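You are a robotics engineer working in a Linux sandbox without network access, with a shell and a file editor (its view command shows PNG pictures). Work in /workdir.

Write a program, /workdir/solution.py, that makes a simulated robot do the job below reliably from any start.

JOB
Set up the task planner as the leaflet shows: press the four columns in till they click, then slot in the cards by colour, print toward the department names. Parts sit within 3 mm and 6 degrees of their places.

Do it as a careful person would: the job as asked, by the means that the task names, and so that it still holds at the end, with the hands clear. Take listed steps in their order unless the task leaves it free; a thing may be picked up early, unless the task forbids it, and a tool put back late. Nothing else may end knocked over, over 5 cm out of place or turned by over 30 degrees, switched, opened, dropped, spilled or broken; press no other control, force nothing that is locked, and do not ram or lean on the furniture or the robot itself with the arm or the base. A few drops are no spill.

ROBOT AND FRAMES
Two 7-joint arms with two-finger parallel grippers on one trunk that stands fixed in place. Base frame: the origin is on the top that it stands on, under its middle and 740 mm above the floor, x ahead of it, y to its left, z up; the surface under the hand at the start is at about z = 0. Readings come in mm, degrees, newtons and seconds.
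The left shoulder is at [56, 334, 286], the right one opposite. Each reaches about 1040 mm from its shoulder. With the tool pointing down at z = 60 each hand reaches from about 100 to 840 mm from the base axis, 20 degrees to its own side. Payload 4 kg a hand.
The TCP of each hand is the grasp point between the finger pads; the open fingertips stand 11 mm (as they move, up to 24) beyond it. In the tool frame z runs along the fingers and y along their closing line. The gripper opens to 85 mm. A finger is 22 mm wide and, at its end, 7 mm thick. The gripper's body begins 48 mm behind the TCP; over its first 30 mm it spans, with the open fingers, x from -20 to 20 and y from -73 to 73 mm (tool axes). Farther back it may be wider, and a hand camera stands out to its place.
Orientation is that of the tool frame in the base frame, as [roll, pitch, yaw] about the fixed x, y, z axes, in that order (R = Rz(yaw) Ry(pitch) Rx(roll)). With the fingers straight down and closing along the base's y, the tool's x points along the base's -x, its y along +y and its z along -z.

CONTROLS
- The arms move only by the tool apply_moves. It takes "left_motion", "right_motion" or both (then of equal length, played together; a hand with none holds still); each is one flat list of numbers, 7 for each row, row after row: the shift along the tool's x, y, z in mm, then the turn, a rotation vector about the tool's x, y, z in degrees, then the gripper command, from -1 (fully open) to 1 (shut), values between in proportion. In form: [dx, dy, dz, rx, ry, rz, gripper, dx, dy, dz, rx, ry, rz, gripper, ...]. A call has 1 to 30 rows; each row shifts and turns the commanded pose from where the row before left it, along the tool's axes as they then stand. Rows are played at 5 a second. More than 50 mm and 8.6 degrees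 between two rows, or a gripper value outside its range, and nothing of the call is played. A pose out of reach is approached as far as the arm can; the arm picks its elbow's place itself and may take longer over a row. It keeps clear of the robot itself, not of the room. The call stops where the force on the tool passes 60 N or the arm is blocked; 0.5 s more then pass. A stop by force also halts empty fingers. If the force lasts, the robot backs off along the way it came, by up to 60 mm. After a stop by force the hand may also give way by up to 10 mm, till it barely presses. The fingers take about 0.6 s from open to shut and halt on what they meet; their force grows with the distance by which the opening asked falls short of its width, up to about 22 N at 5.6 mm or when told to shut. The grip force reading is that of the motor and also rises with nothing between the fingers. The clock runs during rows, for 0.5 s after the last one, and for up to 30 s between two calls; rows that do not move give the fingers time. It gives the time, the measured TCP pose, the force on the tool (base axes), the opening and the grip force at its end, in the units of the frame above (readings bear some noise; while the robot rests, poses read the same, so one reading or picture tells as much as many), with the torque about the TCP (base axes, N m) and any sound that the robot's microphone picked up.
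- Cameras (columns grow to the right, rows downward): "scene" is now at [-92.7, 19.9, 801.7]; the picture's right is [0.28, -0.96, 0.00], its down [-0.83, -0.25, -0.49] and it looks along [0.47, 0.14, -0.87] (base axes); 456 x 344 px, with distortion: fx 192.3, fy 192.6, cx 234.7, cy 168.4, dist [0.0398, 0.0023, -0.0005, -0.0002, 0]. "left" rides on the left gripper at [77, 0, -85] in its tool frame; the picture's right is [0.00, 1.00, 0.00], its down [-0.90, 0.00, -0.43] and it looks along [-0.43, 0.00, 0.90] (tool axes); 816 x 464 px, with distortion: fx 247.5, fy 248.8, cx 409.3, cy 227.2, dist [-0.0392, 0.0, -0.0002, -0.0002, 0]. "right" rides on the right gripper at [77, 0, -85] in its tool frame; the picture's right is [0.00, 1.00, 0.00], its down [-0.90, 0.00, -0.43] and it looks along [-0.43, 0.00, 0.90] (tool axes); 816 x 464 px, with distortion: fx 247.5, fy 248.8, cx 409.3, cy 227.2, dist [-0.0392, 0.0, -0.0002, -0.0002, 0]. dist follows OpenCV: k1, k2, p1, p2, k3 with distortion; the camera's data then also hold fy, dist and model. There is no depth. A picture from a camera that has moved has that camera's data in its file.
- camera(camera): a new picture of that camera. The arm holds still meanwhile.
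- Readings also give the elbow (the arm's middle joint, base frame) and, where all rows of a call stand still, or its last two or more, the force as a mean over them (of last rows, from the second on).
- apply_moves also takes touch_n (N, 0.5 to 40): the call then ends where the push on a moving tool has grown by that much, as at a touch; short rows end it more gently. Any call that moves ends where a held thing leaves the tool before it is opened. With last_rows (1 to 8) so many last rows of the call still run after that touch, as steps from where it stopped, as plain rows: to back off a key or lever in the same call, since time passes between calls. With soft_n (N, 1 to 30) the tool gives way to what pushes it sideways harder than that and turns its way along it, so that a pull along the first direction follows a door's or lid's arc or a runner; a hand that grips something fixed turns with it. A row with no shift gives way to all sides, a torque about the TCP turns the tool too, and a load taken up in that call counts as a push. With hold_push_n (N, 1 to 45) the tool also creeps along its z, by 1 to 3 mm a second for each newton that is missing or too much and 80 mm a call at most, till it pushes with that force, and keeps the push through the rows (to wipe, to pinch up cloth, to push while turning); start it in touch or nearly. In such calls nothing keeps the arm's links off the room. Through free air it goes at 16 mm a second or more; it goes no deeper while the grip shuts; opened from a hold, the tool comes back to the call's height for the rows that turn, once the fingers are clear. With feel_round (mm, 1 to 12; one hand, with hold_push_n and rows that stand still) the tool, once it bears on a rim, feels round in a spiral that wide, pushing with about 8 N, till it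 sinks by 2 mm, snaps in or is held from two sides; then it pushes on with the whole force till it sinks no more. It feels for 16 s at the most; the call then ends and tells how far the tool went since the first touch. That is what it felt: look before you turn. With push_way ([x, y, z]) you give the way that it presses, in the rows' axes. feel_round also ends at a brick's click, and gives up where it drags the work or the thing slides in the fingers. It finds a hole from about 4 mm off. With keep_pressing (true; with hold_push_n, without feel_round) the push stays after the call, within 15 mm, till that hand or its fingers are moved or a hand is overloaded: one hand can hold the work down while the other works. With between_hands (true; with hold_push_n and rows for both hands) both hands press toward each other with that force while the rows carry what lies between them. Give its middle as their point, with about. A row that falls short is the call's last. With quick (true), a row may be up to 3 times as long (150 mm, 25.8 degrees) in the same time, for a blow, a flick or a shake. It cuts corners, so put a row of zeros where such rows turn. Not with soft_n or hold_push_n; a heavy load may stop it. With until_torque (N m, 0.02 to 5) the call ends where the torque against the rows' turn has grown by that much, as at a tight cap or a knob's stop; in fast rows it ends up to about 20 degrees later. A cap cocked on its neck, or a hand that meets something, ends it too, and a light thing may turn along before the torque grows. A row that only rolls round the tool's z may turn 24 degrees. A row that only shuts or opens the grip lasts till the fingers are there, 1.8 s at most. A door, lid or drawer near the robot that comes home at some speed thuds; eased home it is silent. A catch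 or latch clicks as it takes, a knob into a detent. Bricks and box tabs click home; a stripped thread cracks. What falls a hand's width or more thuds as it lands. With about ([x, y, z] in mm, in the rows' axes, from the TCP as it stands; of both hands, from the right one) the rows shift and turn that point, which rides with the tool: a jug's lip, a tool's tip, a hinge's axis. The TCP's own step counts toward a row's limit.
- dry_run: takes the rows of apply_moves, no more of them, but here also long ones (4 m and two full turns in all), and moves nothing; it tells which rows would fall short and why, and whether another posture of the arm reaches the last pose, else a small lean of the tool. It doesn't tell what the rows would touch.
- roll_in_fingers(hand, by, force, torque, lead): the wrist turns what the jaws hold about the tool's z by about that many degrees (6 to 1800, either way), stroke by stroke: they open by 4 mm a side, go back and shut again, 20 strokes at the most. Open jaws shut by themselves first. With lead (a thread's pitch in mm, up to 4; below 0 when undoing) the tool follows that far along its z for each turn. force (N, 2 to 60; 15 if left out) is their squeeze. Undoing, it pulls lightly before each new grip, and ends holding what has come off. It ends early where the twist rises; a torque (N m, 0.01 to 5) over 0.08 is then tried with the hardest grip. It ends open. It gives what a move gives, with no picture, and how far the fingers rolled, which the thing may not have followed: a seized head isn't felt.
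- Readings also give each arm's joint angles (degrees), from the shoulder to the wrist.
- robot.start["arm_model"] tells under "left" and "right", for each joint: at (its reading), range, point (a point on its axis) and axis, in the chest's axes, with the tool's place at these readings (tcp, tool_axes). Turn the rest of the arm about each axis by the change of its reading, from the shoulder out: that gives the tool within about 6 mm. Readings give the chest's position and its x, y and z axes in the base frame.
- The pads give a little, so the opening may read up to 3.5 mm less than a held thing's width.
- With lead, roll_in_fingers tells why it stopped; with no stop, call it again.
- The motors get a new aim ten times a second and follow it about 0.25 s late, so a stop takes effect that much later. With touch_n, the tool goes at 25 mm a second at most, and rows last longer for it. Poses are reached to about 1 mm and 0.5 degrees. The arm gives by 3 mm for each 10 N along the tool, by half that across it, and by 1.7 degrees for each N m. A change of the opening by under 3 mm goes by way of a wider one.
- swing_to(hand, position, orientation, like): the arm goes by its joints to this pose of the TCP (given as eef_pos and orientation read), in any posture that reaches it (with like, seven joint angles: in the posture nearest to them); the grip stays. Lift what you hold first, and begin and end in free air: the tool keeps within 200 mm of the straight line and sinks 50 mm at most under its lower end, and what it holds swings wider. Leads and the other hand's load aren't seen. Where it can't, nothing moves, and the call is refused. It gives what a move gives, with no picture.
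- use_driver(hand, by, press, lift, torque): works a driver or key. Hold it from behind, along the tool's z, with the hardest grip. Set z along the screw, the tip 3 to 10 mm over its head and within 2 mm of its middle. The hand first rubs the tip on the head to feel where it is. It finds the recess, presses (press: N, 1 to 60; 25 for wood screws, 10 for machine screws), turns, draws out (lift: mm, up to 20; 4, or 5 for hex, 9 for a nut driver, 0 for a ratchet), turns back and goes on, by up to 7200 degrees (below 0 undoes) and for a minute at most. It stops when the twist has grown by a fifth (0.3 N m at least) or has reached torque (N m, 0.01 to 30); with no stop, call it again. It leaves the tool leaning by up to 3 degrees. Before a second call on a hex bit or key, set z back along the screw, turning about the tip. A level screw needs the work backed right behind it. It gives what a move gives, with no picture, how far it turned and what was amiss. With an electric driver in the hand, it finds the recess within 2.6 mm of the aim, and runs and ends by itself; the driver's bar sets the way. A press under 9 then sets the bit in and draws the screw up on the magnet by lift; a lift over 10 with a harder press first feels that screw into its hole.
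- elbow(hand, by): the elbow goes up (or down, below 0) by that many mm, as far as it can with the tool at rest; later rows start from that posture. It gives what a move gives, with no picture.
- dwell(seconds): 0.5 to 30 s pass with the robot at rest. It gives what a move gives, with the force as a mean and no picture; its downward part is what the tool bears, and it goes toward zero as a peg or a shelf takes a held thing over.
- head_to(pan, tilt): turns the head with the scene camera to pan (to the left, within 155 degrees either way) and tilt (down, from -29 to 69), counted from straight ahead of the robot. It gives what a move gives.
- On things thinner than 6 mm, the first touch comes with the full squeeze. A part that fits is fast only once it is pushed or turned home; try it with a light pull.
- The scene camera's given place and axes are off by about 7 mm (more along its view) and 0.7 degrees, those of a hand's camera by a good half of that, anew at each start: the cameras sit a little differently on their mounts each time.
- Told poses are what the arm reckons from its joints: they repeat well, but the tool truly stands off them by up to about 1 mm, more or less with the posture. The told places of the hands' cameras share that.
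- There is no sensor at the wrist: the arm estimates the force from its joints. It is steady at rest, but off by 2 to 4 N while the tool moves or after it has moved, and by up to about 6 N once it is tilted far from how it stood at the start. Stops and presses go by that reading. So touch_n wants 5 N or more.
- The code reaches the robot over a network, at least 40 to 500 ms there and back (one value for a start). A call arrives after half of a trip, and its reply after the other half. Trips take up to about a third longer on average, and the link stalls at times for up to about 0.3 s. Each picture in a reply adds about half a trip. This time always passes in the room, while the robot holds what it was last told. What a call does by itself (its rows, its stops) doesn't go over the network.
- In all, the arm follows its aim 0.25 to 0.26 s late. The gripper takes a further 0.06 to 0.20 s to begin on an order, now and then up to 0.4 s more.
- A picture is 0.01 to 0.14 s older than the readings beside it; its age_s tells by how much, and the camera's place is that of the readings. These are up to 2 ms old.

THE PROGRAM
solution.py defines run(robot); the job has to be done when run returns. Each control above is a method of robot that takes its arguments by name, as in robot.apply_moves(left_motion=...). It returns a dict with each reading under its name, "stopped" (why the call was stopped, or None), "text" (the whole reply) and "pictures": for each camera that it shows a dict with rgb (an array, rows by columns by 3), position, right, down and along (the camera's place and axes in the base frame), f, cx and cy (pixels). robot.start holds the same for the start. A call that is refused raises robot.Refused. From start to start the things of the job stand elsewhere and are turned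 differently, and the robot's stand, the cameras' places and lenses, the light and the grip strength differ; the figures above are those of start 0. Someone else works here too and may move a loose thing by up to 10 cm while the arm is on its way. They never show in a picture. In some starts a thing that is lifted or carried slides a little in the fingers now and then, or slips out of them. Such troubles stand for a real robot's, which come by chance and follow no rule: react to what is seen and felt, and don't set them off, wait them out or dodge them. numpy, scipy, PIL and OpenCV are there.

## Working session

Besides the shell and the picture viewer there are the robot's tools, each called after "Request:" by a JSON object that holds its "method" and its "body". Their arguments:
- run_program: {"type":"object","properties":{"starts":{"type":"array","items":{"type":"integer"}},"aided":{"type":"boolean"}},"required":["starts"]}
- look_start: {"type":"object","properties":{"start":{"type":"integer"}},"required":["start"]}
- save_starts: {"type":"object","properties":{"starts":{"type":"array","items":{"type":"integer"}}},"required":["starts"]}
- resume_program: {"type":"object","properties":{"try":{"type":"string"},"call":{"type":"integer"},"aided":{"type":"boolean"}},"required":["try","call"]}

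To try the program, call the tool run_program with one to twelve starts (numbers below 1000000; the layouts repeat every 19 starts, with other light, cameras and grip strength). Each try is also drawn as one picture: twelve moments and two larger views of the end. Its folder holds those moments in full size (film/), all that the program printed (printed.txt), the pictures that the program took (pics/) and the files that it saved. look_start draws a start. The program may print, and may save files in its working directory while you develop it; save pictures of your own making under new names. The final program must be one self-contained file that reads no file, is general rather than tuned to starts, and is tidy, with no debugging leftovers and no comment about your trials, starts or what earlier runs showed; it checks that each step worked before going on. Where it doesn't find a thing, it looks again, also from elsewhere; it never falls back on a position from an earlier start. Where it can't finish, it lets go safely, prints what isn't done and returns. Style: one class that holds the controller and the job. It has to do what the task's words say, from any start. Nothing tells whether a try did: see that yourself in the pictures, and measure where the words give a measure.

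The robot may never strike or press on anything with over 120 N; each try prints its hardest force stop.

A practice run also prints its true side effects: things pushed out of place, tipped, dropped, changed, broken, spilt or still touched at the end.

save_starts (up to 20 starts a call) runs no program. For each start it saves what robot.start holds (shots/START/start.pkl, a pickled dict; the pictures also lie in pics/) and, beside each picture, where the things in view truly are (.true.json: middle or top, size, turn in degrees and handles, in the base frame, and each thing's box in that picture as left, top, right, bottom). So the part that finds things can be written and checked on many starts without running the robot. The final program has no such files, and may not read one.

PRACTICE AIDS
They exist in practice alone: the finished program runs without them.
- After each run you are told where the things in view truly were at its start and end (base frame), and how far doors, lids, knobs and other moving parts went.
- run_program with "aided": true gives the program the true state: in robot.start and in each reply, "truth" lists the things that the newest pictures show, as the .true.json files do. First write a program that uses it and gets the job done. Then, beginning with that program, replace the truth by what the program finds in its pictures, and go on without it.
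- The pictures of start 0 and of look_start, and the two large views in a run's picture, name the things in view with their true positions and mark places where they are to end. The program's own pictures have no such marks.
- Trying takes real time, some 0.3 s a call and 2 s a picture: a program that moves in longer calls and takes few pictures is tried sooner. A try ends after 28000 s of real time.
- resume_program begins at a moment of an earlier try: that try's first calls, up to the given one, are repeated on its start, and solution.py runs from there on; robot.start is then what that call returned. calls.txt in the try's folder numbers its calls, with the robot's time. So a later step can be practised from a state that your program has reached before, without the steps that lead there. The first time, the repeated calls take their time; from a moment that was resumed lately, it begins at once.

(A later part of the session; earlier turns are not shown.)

```bash
cd /workdir && ls runs/036_start210/pics | grep png | head -80 | tr '\n' ' '; echo; ls runs/036_start210; echo; cat mont.py; echo; cut -c1-150 runs/036_start217/calls.txt | sed -n 60,260p
```

```text
000_left.png 000_right.png 000_scene.png 008_left.png 012_left.png 015_left.png 019_left.png 023_left.png 026_left.png 030_left.png 034_left.png 038_left.png 042_left.png 046_left.png 050_left.png 054_left.png 058_left.png 062_left.png 069_left.png 071_left.png 081_left.png 083_left.png 096_left.png 098_left.png 111_left.png 115_left.png 119_left.png 122_left.png 126_left.png 131_left.png 133_left.png 150_left.png 156_left.png 158_left.png 171_left.png 175_left.png 180_left.png 182_left.png 191_left.png 193_left.png 205_left.png 214_left.png 216_left.png 225_left.png 227_left.png 239_left.png 248_left.png 250_left.png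 259_left.png 261_left.png 273_left.png 281_left.png 290_left.png 298_left.png 306_left.png 315_left.png 324_left.png 326_left.png 340_left.png 348_left.png 350_left.png 354_left.png 368_left.png 377_left.png 379_left.png 391_left.png 401_left.png 403_left.png 417_left.png 427_left.png 429_left.png 443_left.png 451_left.png 453_left.png 467_left.png 475_left.png 477_left.png 490_left.png 499_left.png 501_left.png 
calls.txt
film
film.png
pics
printed.txt
solution.py

"""mont.py run scale cols [x0 x1 y0 y1 :] picnumbers -> o.png (turned upright)"""
import sys,cv2,numpy as np
d,sc,cols,*r=sys.argv[1:]; sc=float(sc); cols=int(cols); box=(0,816,0,464)
if ':' in r: i=r.index(':'); box=tuple(map(int,r[:i])); r=r[i+1:]
ims=[]
for n in r:
    im=cv2.imread(f'runs/{d}/pics/{int(n):03d}_left.png')[::-1,::-1][box[2]:box[3],box[0]:box[1]]
    im=(255*(cv2.resize(im,None,fx=sc,fy=sc,interpolation=cv2.INTER_CUBIC)/255.)**.7).astype(np.uint8); cv2.putText(im,n,(5,25),0,.9,(0,0,255),2); ims.append(im)
ims+=[ims[0]*0]*(-len(ims)%cols)
cv2.imwrite('o.png',np.vstack([np.hstack(ims[i:i+cols]) for i in range(0,len(ims),cols)]))

60 154.6 s apply_moves
61 156.7 s apply_moves
62 159.0 s apply_moves
63 160.7 s apply_moves
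64 163.3 s swing_to
65 164.6 s apply_moves
66 165.0 s camera
67 171.4 s apply_moves
68 171.8 s camera
69 174.3 s apply_moves
70 175.6 s apply_moves
71 180.2 s apply_moves
72 182.2 s apply_moves
73 183.9 s apply_moves
74 185.8 s apply_moves
75 187.7 s apply_moves
76 191.1 s swing_to
77 192.4 s apply_moves
78 192.8 s camera
79 194.7 s apply_moves
80 195.1 s camera
81 196.9 s apply_moves
82 198.2 s apply_moves
83 201.4 s apply_moves
84 203.5 s apply_moves
85 205.9 s apply_moves
86 207.6 s apply_moves
87 212.0 s swing_to
88 213.3 s apply_moves
89 213.8 s camera
90 220.1 s apply_moves
91 220.5 s camera
92 223.0 s apply_moves
93 224.3 s apply_moves
94 228.8 s apply_moves
95 230.6 s apply_moves
96 232.3 s apply_moves
97 233.9 s apply_moves
98 236.0 s apply_moves
99 237.1 s apply_moves
100 242.6 s swing_to
101 243.9 s apply_moves
102 244.3 s camera
103 246.2 s apply_moves
104 250.8 s apply_moves
105 252.7 s apply_moves
106 254.1 s apply_moves
107 256.4 s apply_moves
108 260.9 s swing_to
109 262.2 s apply_moves
110 262.6 s camera
111 264.3 s apply_moves
112 264.9 s camera
113 266.6 s apply_moves
114 269.9 s apply_moves
115 272.0 s apply_moves
116 274.3 s apply_moves
117 276.0 s apply_moves
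118 281.0 s swing_to
119 282.3 s apply_moves
120 282.7 s camera
121 288.9 s apply_moves
122 289.3 s camera
123 292.0 s apply_moves
124 293.3 s apply_moves
125 297.7 s apply_moves
126 299.6 s apply_moves
127 301.3 s apply_moves
128 303.1 s apply_moves
129 305.2 s apply_moves
130 309.9 s swing_to
131 311.1 s apply_moves
132 311.5 s camera
133 313.3 s apply_moves
134 313.7 s camera
135 315.5 s apply_moves
136 318.9 s apply_moves
137 320.8 s apply_moves
138 323.1 s apply_moves
139 324.7 s apply_moves
140 328.6 s swing_to
141 329.9 s apply_moves
142 330.3 s camera
143 336.6 s apply_moves
144 336.9 s camera
145 339.5 s apply_moves
146 344.2 s apply_moves
147 346.3 s apply_moves
148 348.1 s apply_moves
149 350.1 s apply_moves
150 352.4 s apply_moves
151 353.6 s apply_moves
152 359.6 s swing_to
153 361.0 s apply_moves
154 361.3 s camera
155 363.3 s apply_moves
156 367.8 s apply_moves
157 369.8 s apply_moves
158 371.1 s apply_moves
159 372.7 s apply_moves
160 374.5 s swing_to
161 375.8 s apply_moves
162 376.1 s camera
163 378.0 s apply_moves
164 382.5 s apply_moves
165 384.3 s apply_moves
166 385.6 s apply_moves
167 387.3 s apply_moves
168 389.0 s swing_to
169 390.3 s apply_moves
170 390.7 s camera
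171 392.6 s apply_moves
172 397.3 s apply_moves
173 399.2 s apply_moves
174 400.7 s apply_moves
175 402.4 s apply_moves
176 404.0 s swing_to
177 405.3 s apply_moves
178 405.8 s camera
179 407.6 s apply_moves
180 412.2 s apply_moves
181 414.1 s apply_moves
182 415.8 s apply_moves
183 417.6 s apply_moves
184 419.5 s swing_to
185 420.8 s apply_moves
186 421.1 s camera
187 423.1 s apply_moves
188 427.6 s apply_moves
189 429.5 s apply_moves
190 431.8 s apply_moves
191 433.9 s apply_moves
192 438.6 s swing_to
193 443.2 s swing_to
194 444.9 s apply_moves
195 445.3 s camera
196 447.4 s apply_moves
197 449.7 s apply_moves
198 451.8 s apply_moves
199 454.0 s apply_moves
200 455.7 s apply_moves
201 460.9 s swing_to
202 465.5 s swing_to
203 466.8 s apply_moves
204 467.1 s camera
205 469.8 s apply_moves
206 470.2 s camera
207 472.1 s apply_moves
208 476.9 s apply_moves
209 478.7 s apply_moves
210 480.4 s apply_moves
211 481.8 s apply_moves
212 486.2 s apply_moves
213 488.1 s apply_moves
214 490.5 s apply_moves
215 492.4 s apply_moves
216 497.2 s swing_to
217 501.8 s swing_to
218 503.7 s apply_moves
219 504.1 s camera
220 506.1 s apply_moves
221 508.3 s apply_moves
222 510.5 s apply_moves
223 512.8 s apply_moves
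224 514.5 s apply_moves
225 519.6 s swing_to
226 524.4 s swing_to
227 525.6 s apply_moves
228 526.0 s camera
229 528.8 s apply_moves
230 529.1 s camera
231 531.1 s apply_moves
232 532.4 s apply_moves
233 537.1 s apply_moves
234 538.7 s apply_moves
235 540.4 s apply_moves
236 541.7 s apply_moves
237 546.2 s apply_moves
238 548.1 s apply_moves
239 549.8 s apply_moves
240 551.9 s apply_moves
241 560.2 s swing_to
242 561.9 s apply_moves
243 562.2 s camera
244 564.2 s apply_moves
245 566.5 s apply_moves
246 568.6 s apply_moves
247 570.9 s apply_moves
248 572.6 s apply_moves
249 581.6 s swing_to
250 582.8 s apply_moves
251 583.2 s camera
252 586.0 s apply_moves
253 586.3 s camera
254 588.4 s apply_moves
255 593.1 s apply_moves
256 594.8 s apply_moves
257 596.5 s apply_moves
258 597.8 s apply_moves
259 602.2 s apply_moves
260 604.1 s apply_moves
```

```bash
cd /workdir && python3 mont.py 036_start210 0.7 3 96 98 111 115 119 122 126 131 133 150 156 158 && cp o.png o210.png; ls runs/036_start217/pics | grep png | tr '\n' ' '; echo; python3 - <<'E'
import re
L=[l.split() for l in open('/workdir/runs/036_start217/calls.txt')]
print(''.join({'swing_to':'S','apply_moves':'m','camera':'C'}.get(l[3],'?') for l in L))
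print(len(L))
E
```

```text
000_left.png 000_right.png 000_scene.png 008_left.png 012_left.png 016_left.png 020_left.png 023_left.png 027_left.png 031_left.png 035_left.png 039_left.png 043_left.png 047_left.png 053_left.png 058_left.png 063_left.png 066_left.png 073_left.png 075_left.png 086_left.png 088_left.png 100_left.png 103_left.png 113_left.png 116_left.png 128_left.png 138_left.png 140_left.png 149_left.png 151_left.png 163_left.png 165_left.png 174_left.png 176_left.png 187_left.png 196_left.png 205_left.png 213_left.png 222_left.png 232_left.png 242_left.png 244_left.png 258_left.png 268_left.png 270_left.png 284_left.png 293_left.png 295_left.png 308_left.png 318_left.png 320_left.png 333_left.png 341_left.png 351_left.png 353_left.png 367_left.png 376_left.png 386_left.png 389_left.png 403_left.png 413_left.png 415_left.png 430_left.png 439_left.png 441_left.png 454_left.png 464_left.png 466_left.png 481_left.png 490_left.png 492_left.png 506_left.png 514_left.png 517_left.png 530_left.png 539_left.png 542_left.png 554_left.png 563_left.png 565_left.png 580_left.png 589_left.png 591_left.png 605_left.png 613_left.png 615_left.png 628_left.png 
SSmSmCSmCSmCSmCSmCSmCSmCSmCSmCSmCSmCSSmCSSmCSmCSmCmmSmCmCmmmmmmSmCmCmmmmmmmSmCmCmmmmmmSmCmCmmmmmmmmSmCmmmmmSmCmCmmmmmSmCmCmmmmmmmSmCmCmmmmmSmCmCmmmmmmmSmCmmmmmSmCmmmmmSmCmmmmmSmCmmmmmSmCmmmmmSSmCmmmmmSSmCmCmmmmmmmmmSSmCmmmmmSSmCmCmmmmmmmmmmSmCmmmmmSmCmCmmmmmmmmmSmCmmmmmmSmCmCmmmmmmmmmSmCmmmmmmmCmmmmmSSmCmCmmmmmmmmmSSmCmmmmmmmmCmmmmmmSSmCmCmmmmmmmmmmSSmCmmmmmSSmCmCmmmmmmmmmmSSmCmmmmmSSmCmCmmmmmmmmmSmCmmmmmmSSmCmCmmmmmmmmmmSSmCmmmmmSSmCmCmmmmmmmmmSSmCmmmmmSmCmCmmmmmmmmmmSmCmmmmmmSmCmCmmmmmmmmmSmCmmmmmSSmCmCmmmmmmmmmmSSmCmmmmmmSmCmCmmmmmmmmmmSmCmmmmmSmCmCmmmmmmmmmSmCm
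571
```

View /workdir/o210.png

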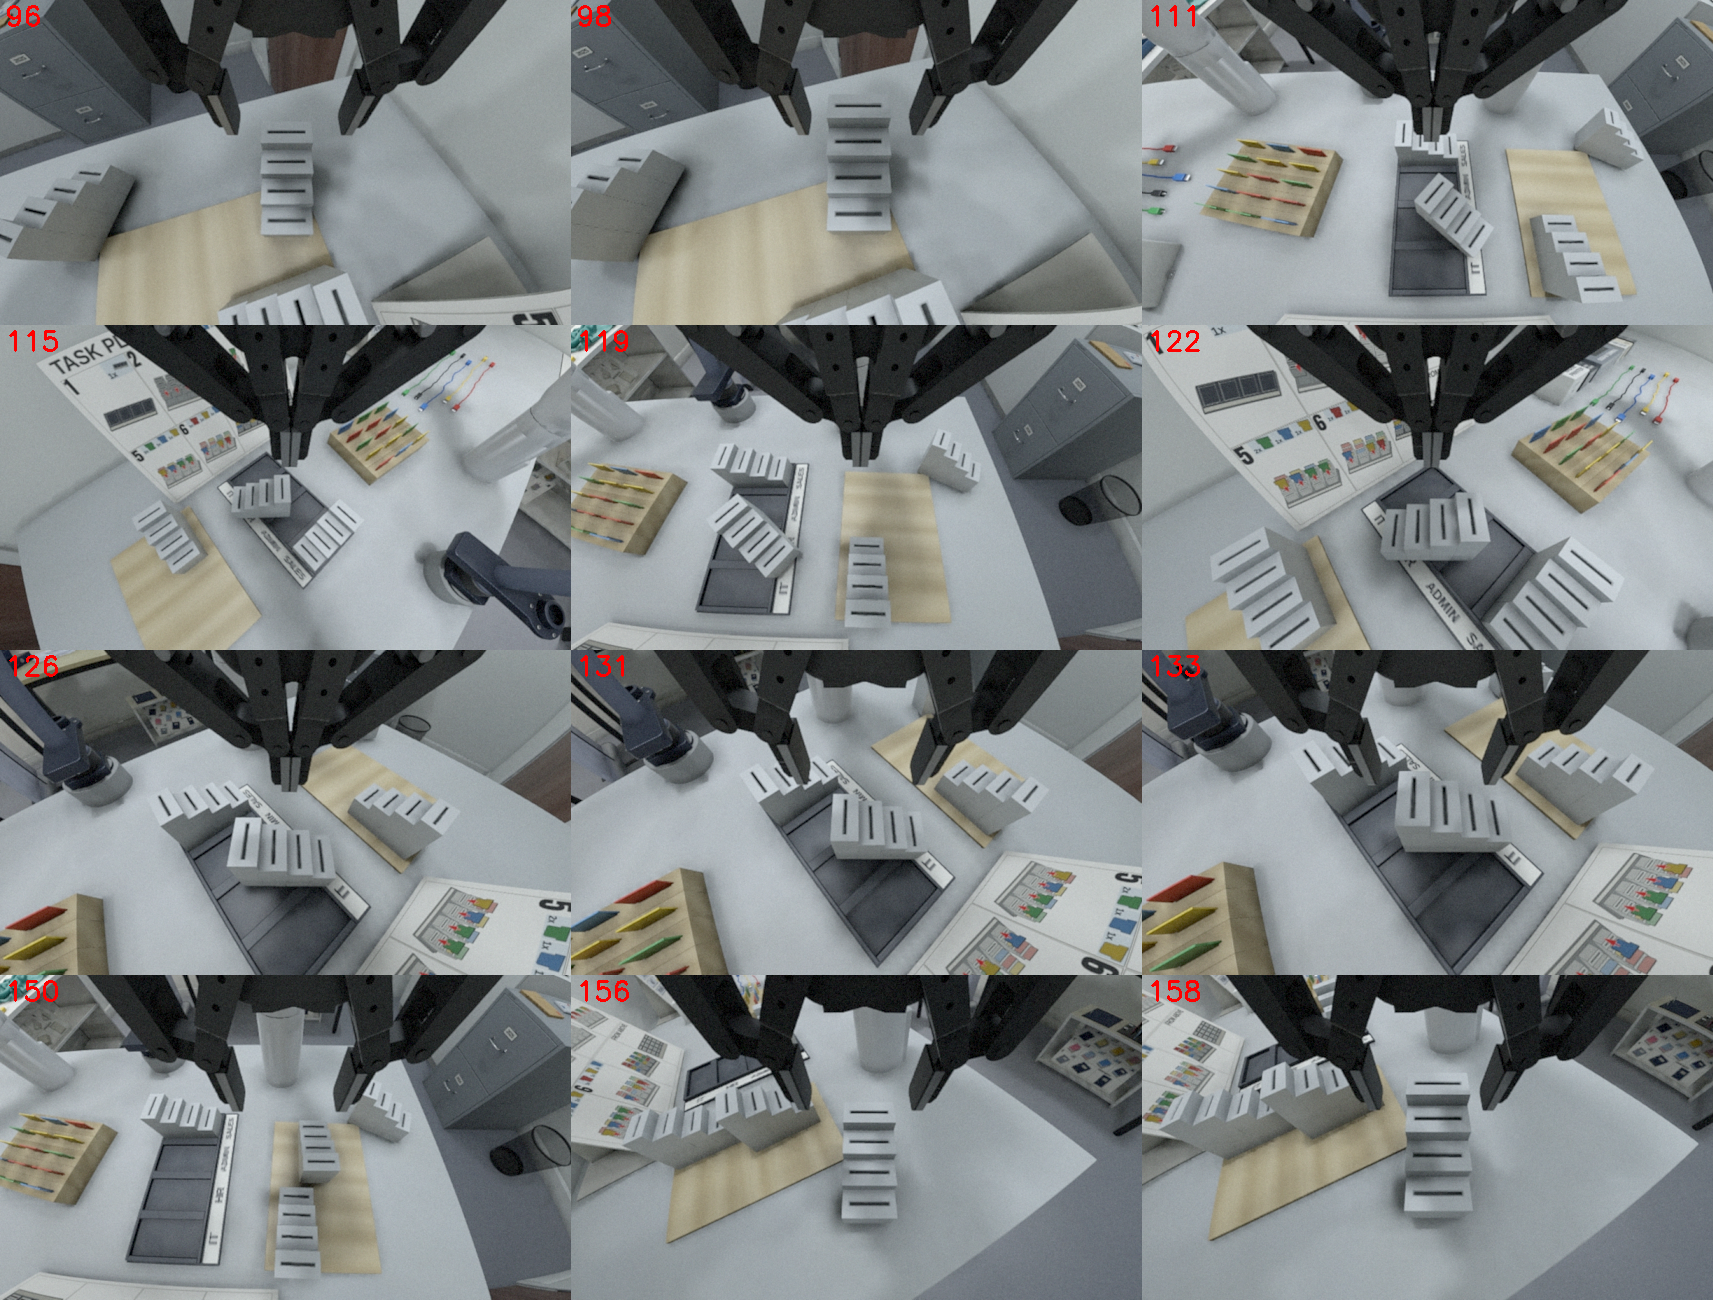

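```bash
cd /workdir && python3 mont.py 036_start217 1.5 3 230 590 60 340 : 333 341 351 367 376 386 && cp o.png o217.png; grep -n "def " solution.py | sed -n 1,200p | grep -i card
```

```text
288:def card_edges():
298:def held_card_edges():
305:def card_at(frame, colour):
309:def askew_card(seat, colour, side):
337:def card_grasps():
348:def card_seat(pocket, row):
601:    def spot_cards(self, views):
626:    def ink(self, card, views, side):
640:    def fit_askew(self, card, views):
644:    def find_cards(self, views):
672:    def shows_card(self, view, slot):
1029:    def locate_cards(self):
1274:    def next_card(self, slot, grasps):
1284:    def add_card(self, card, slot):
1290:    def set_card(self, slot):
1312:    def inspect_cards(self):
```

View /workdir/o217.png

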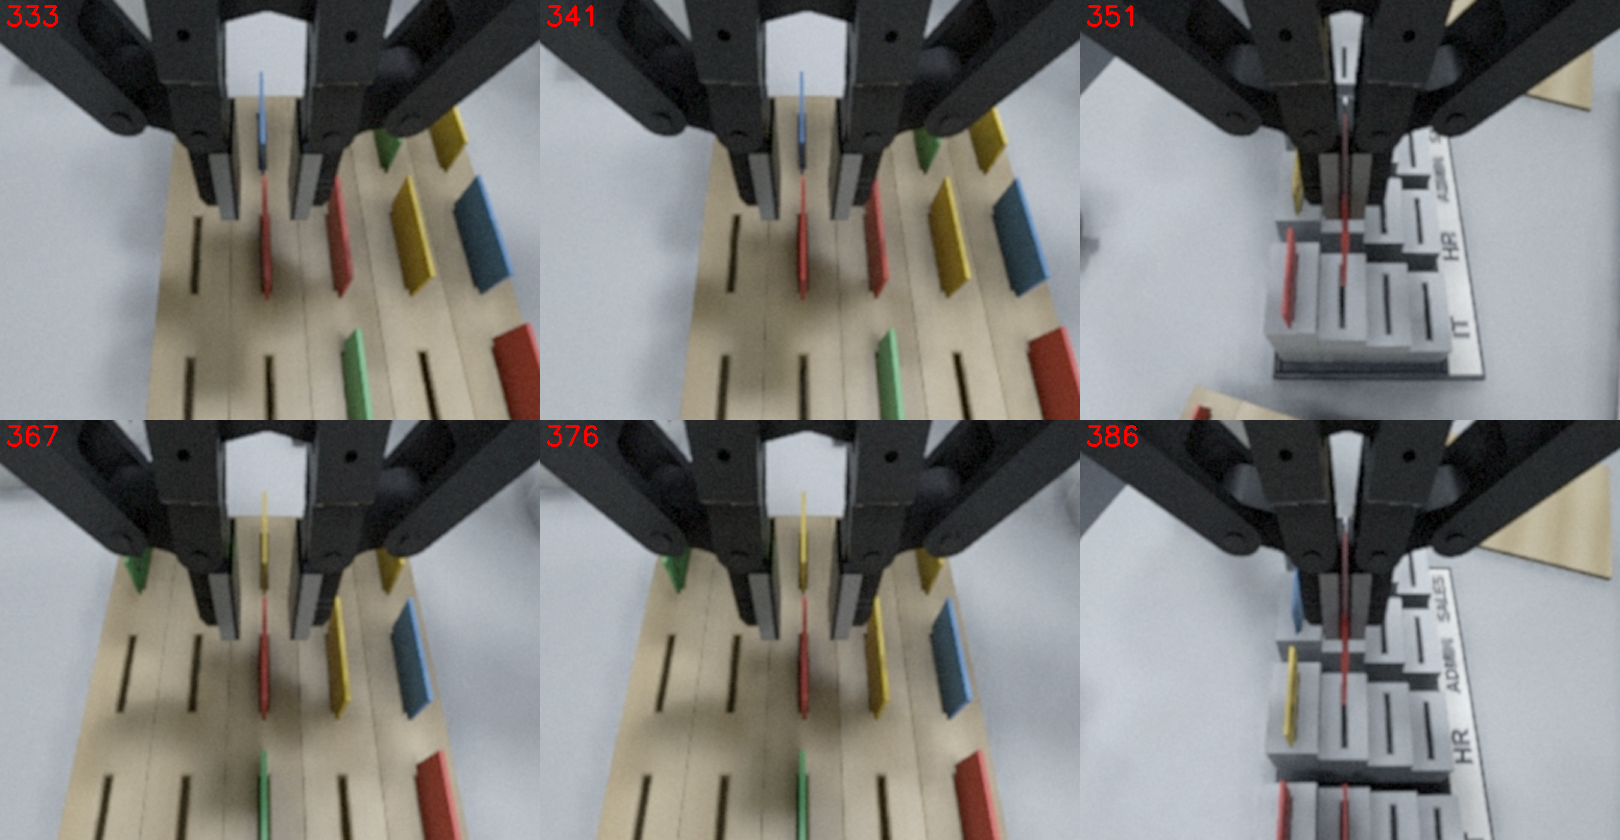

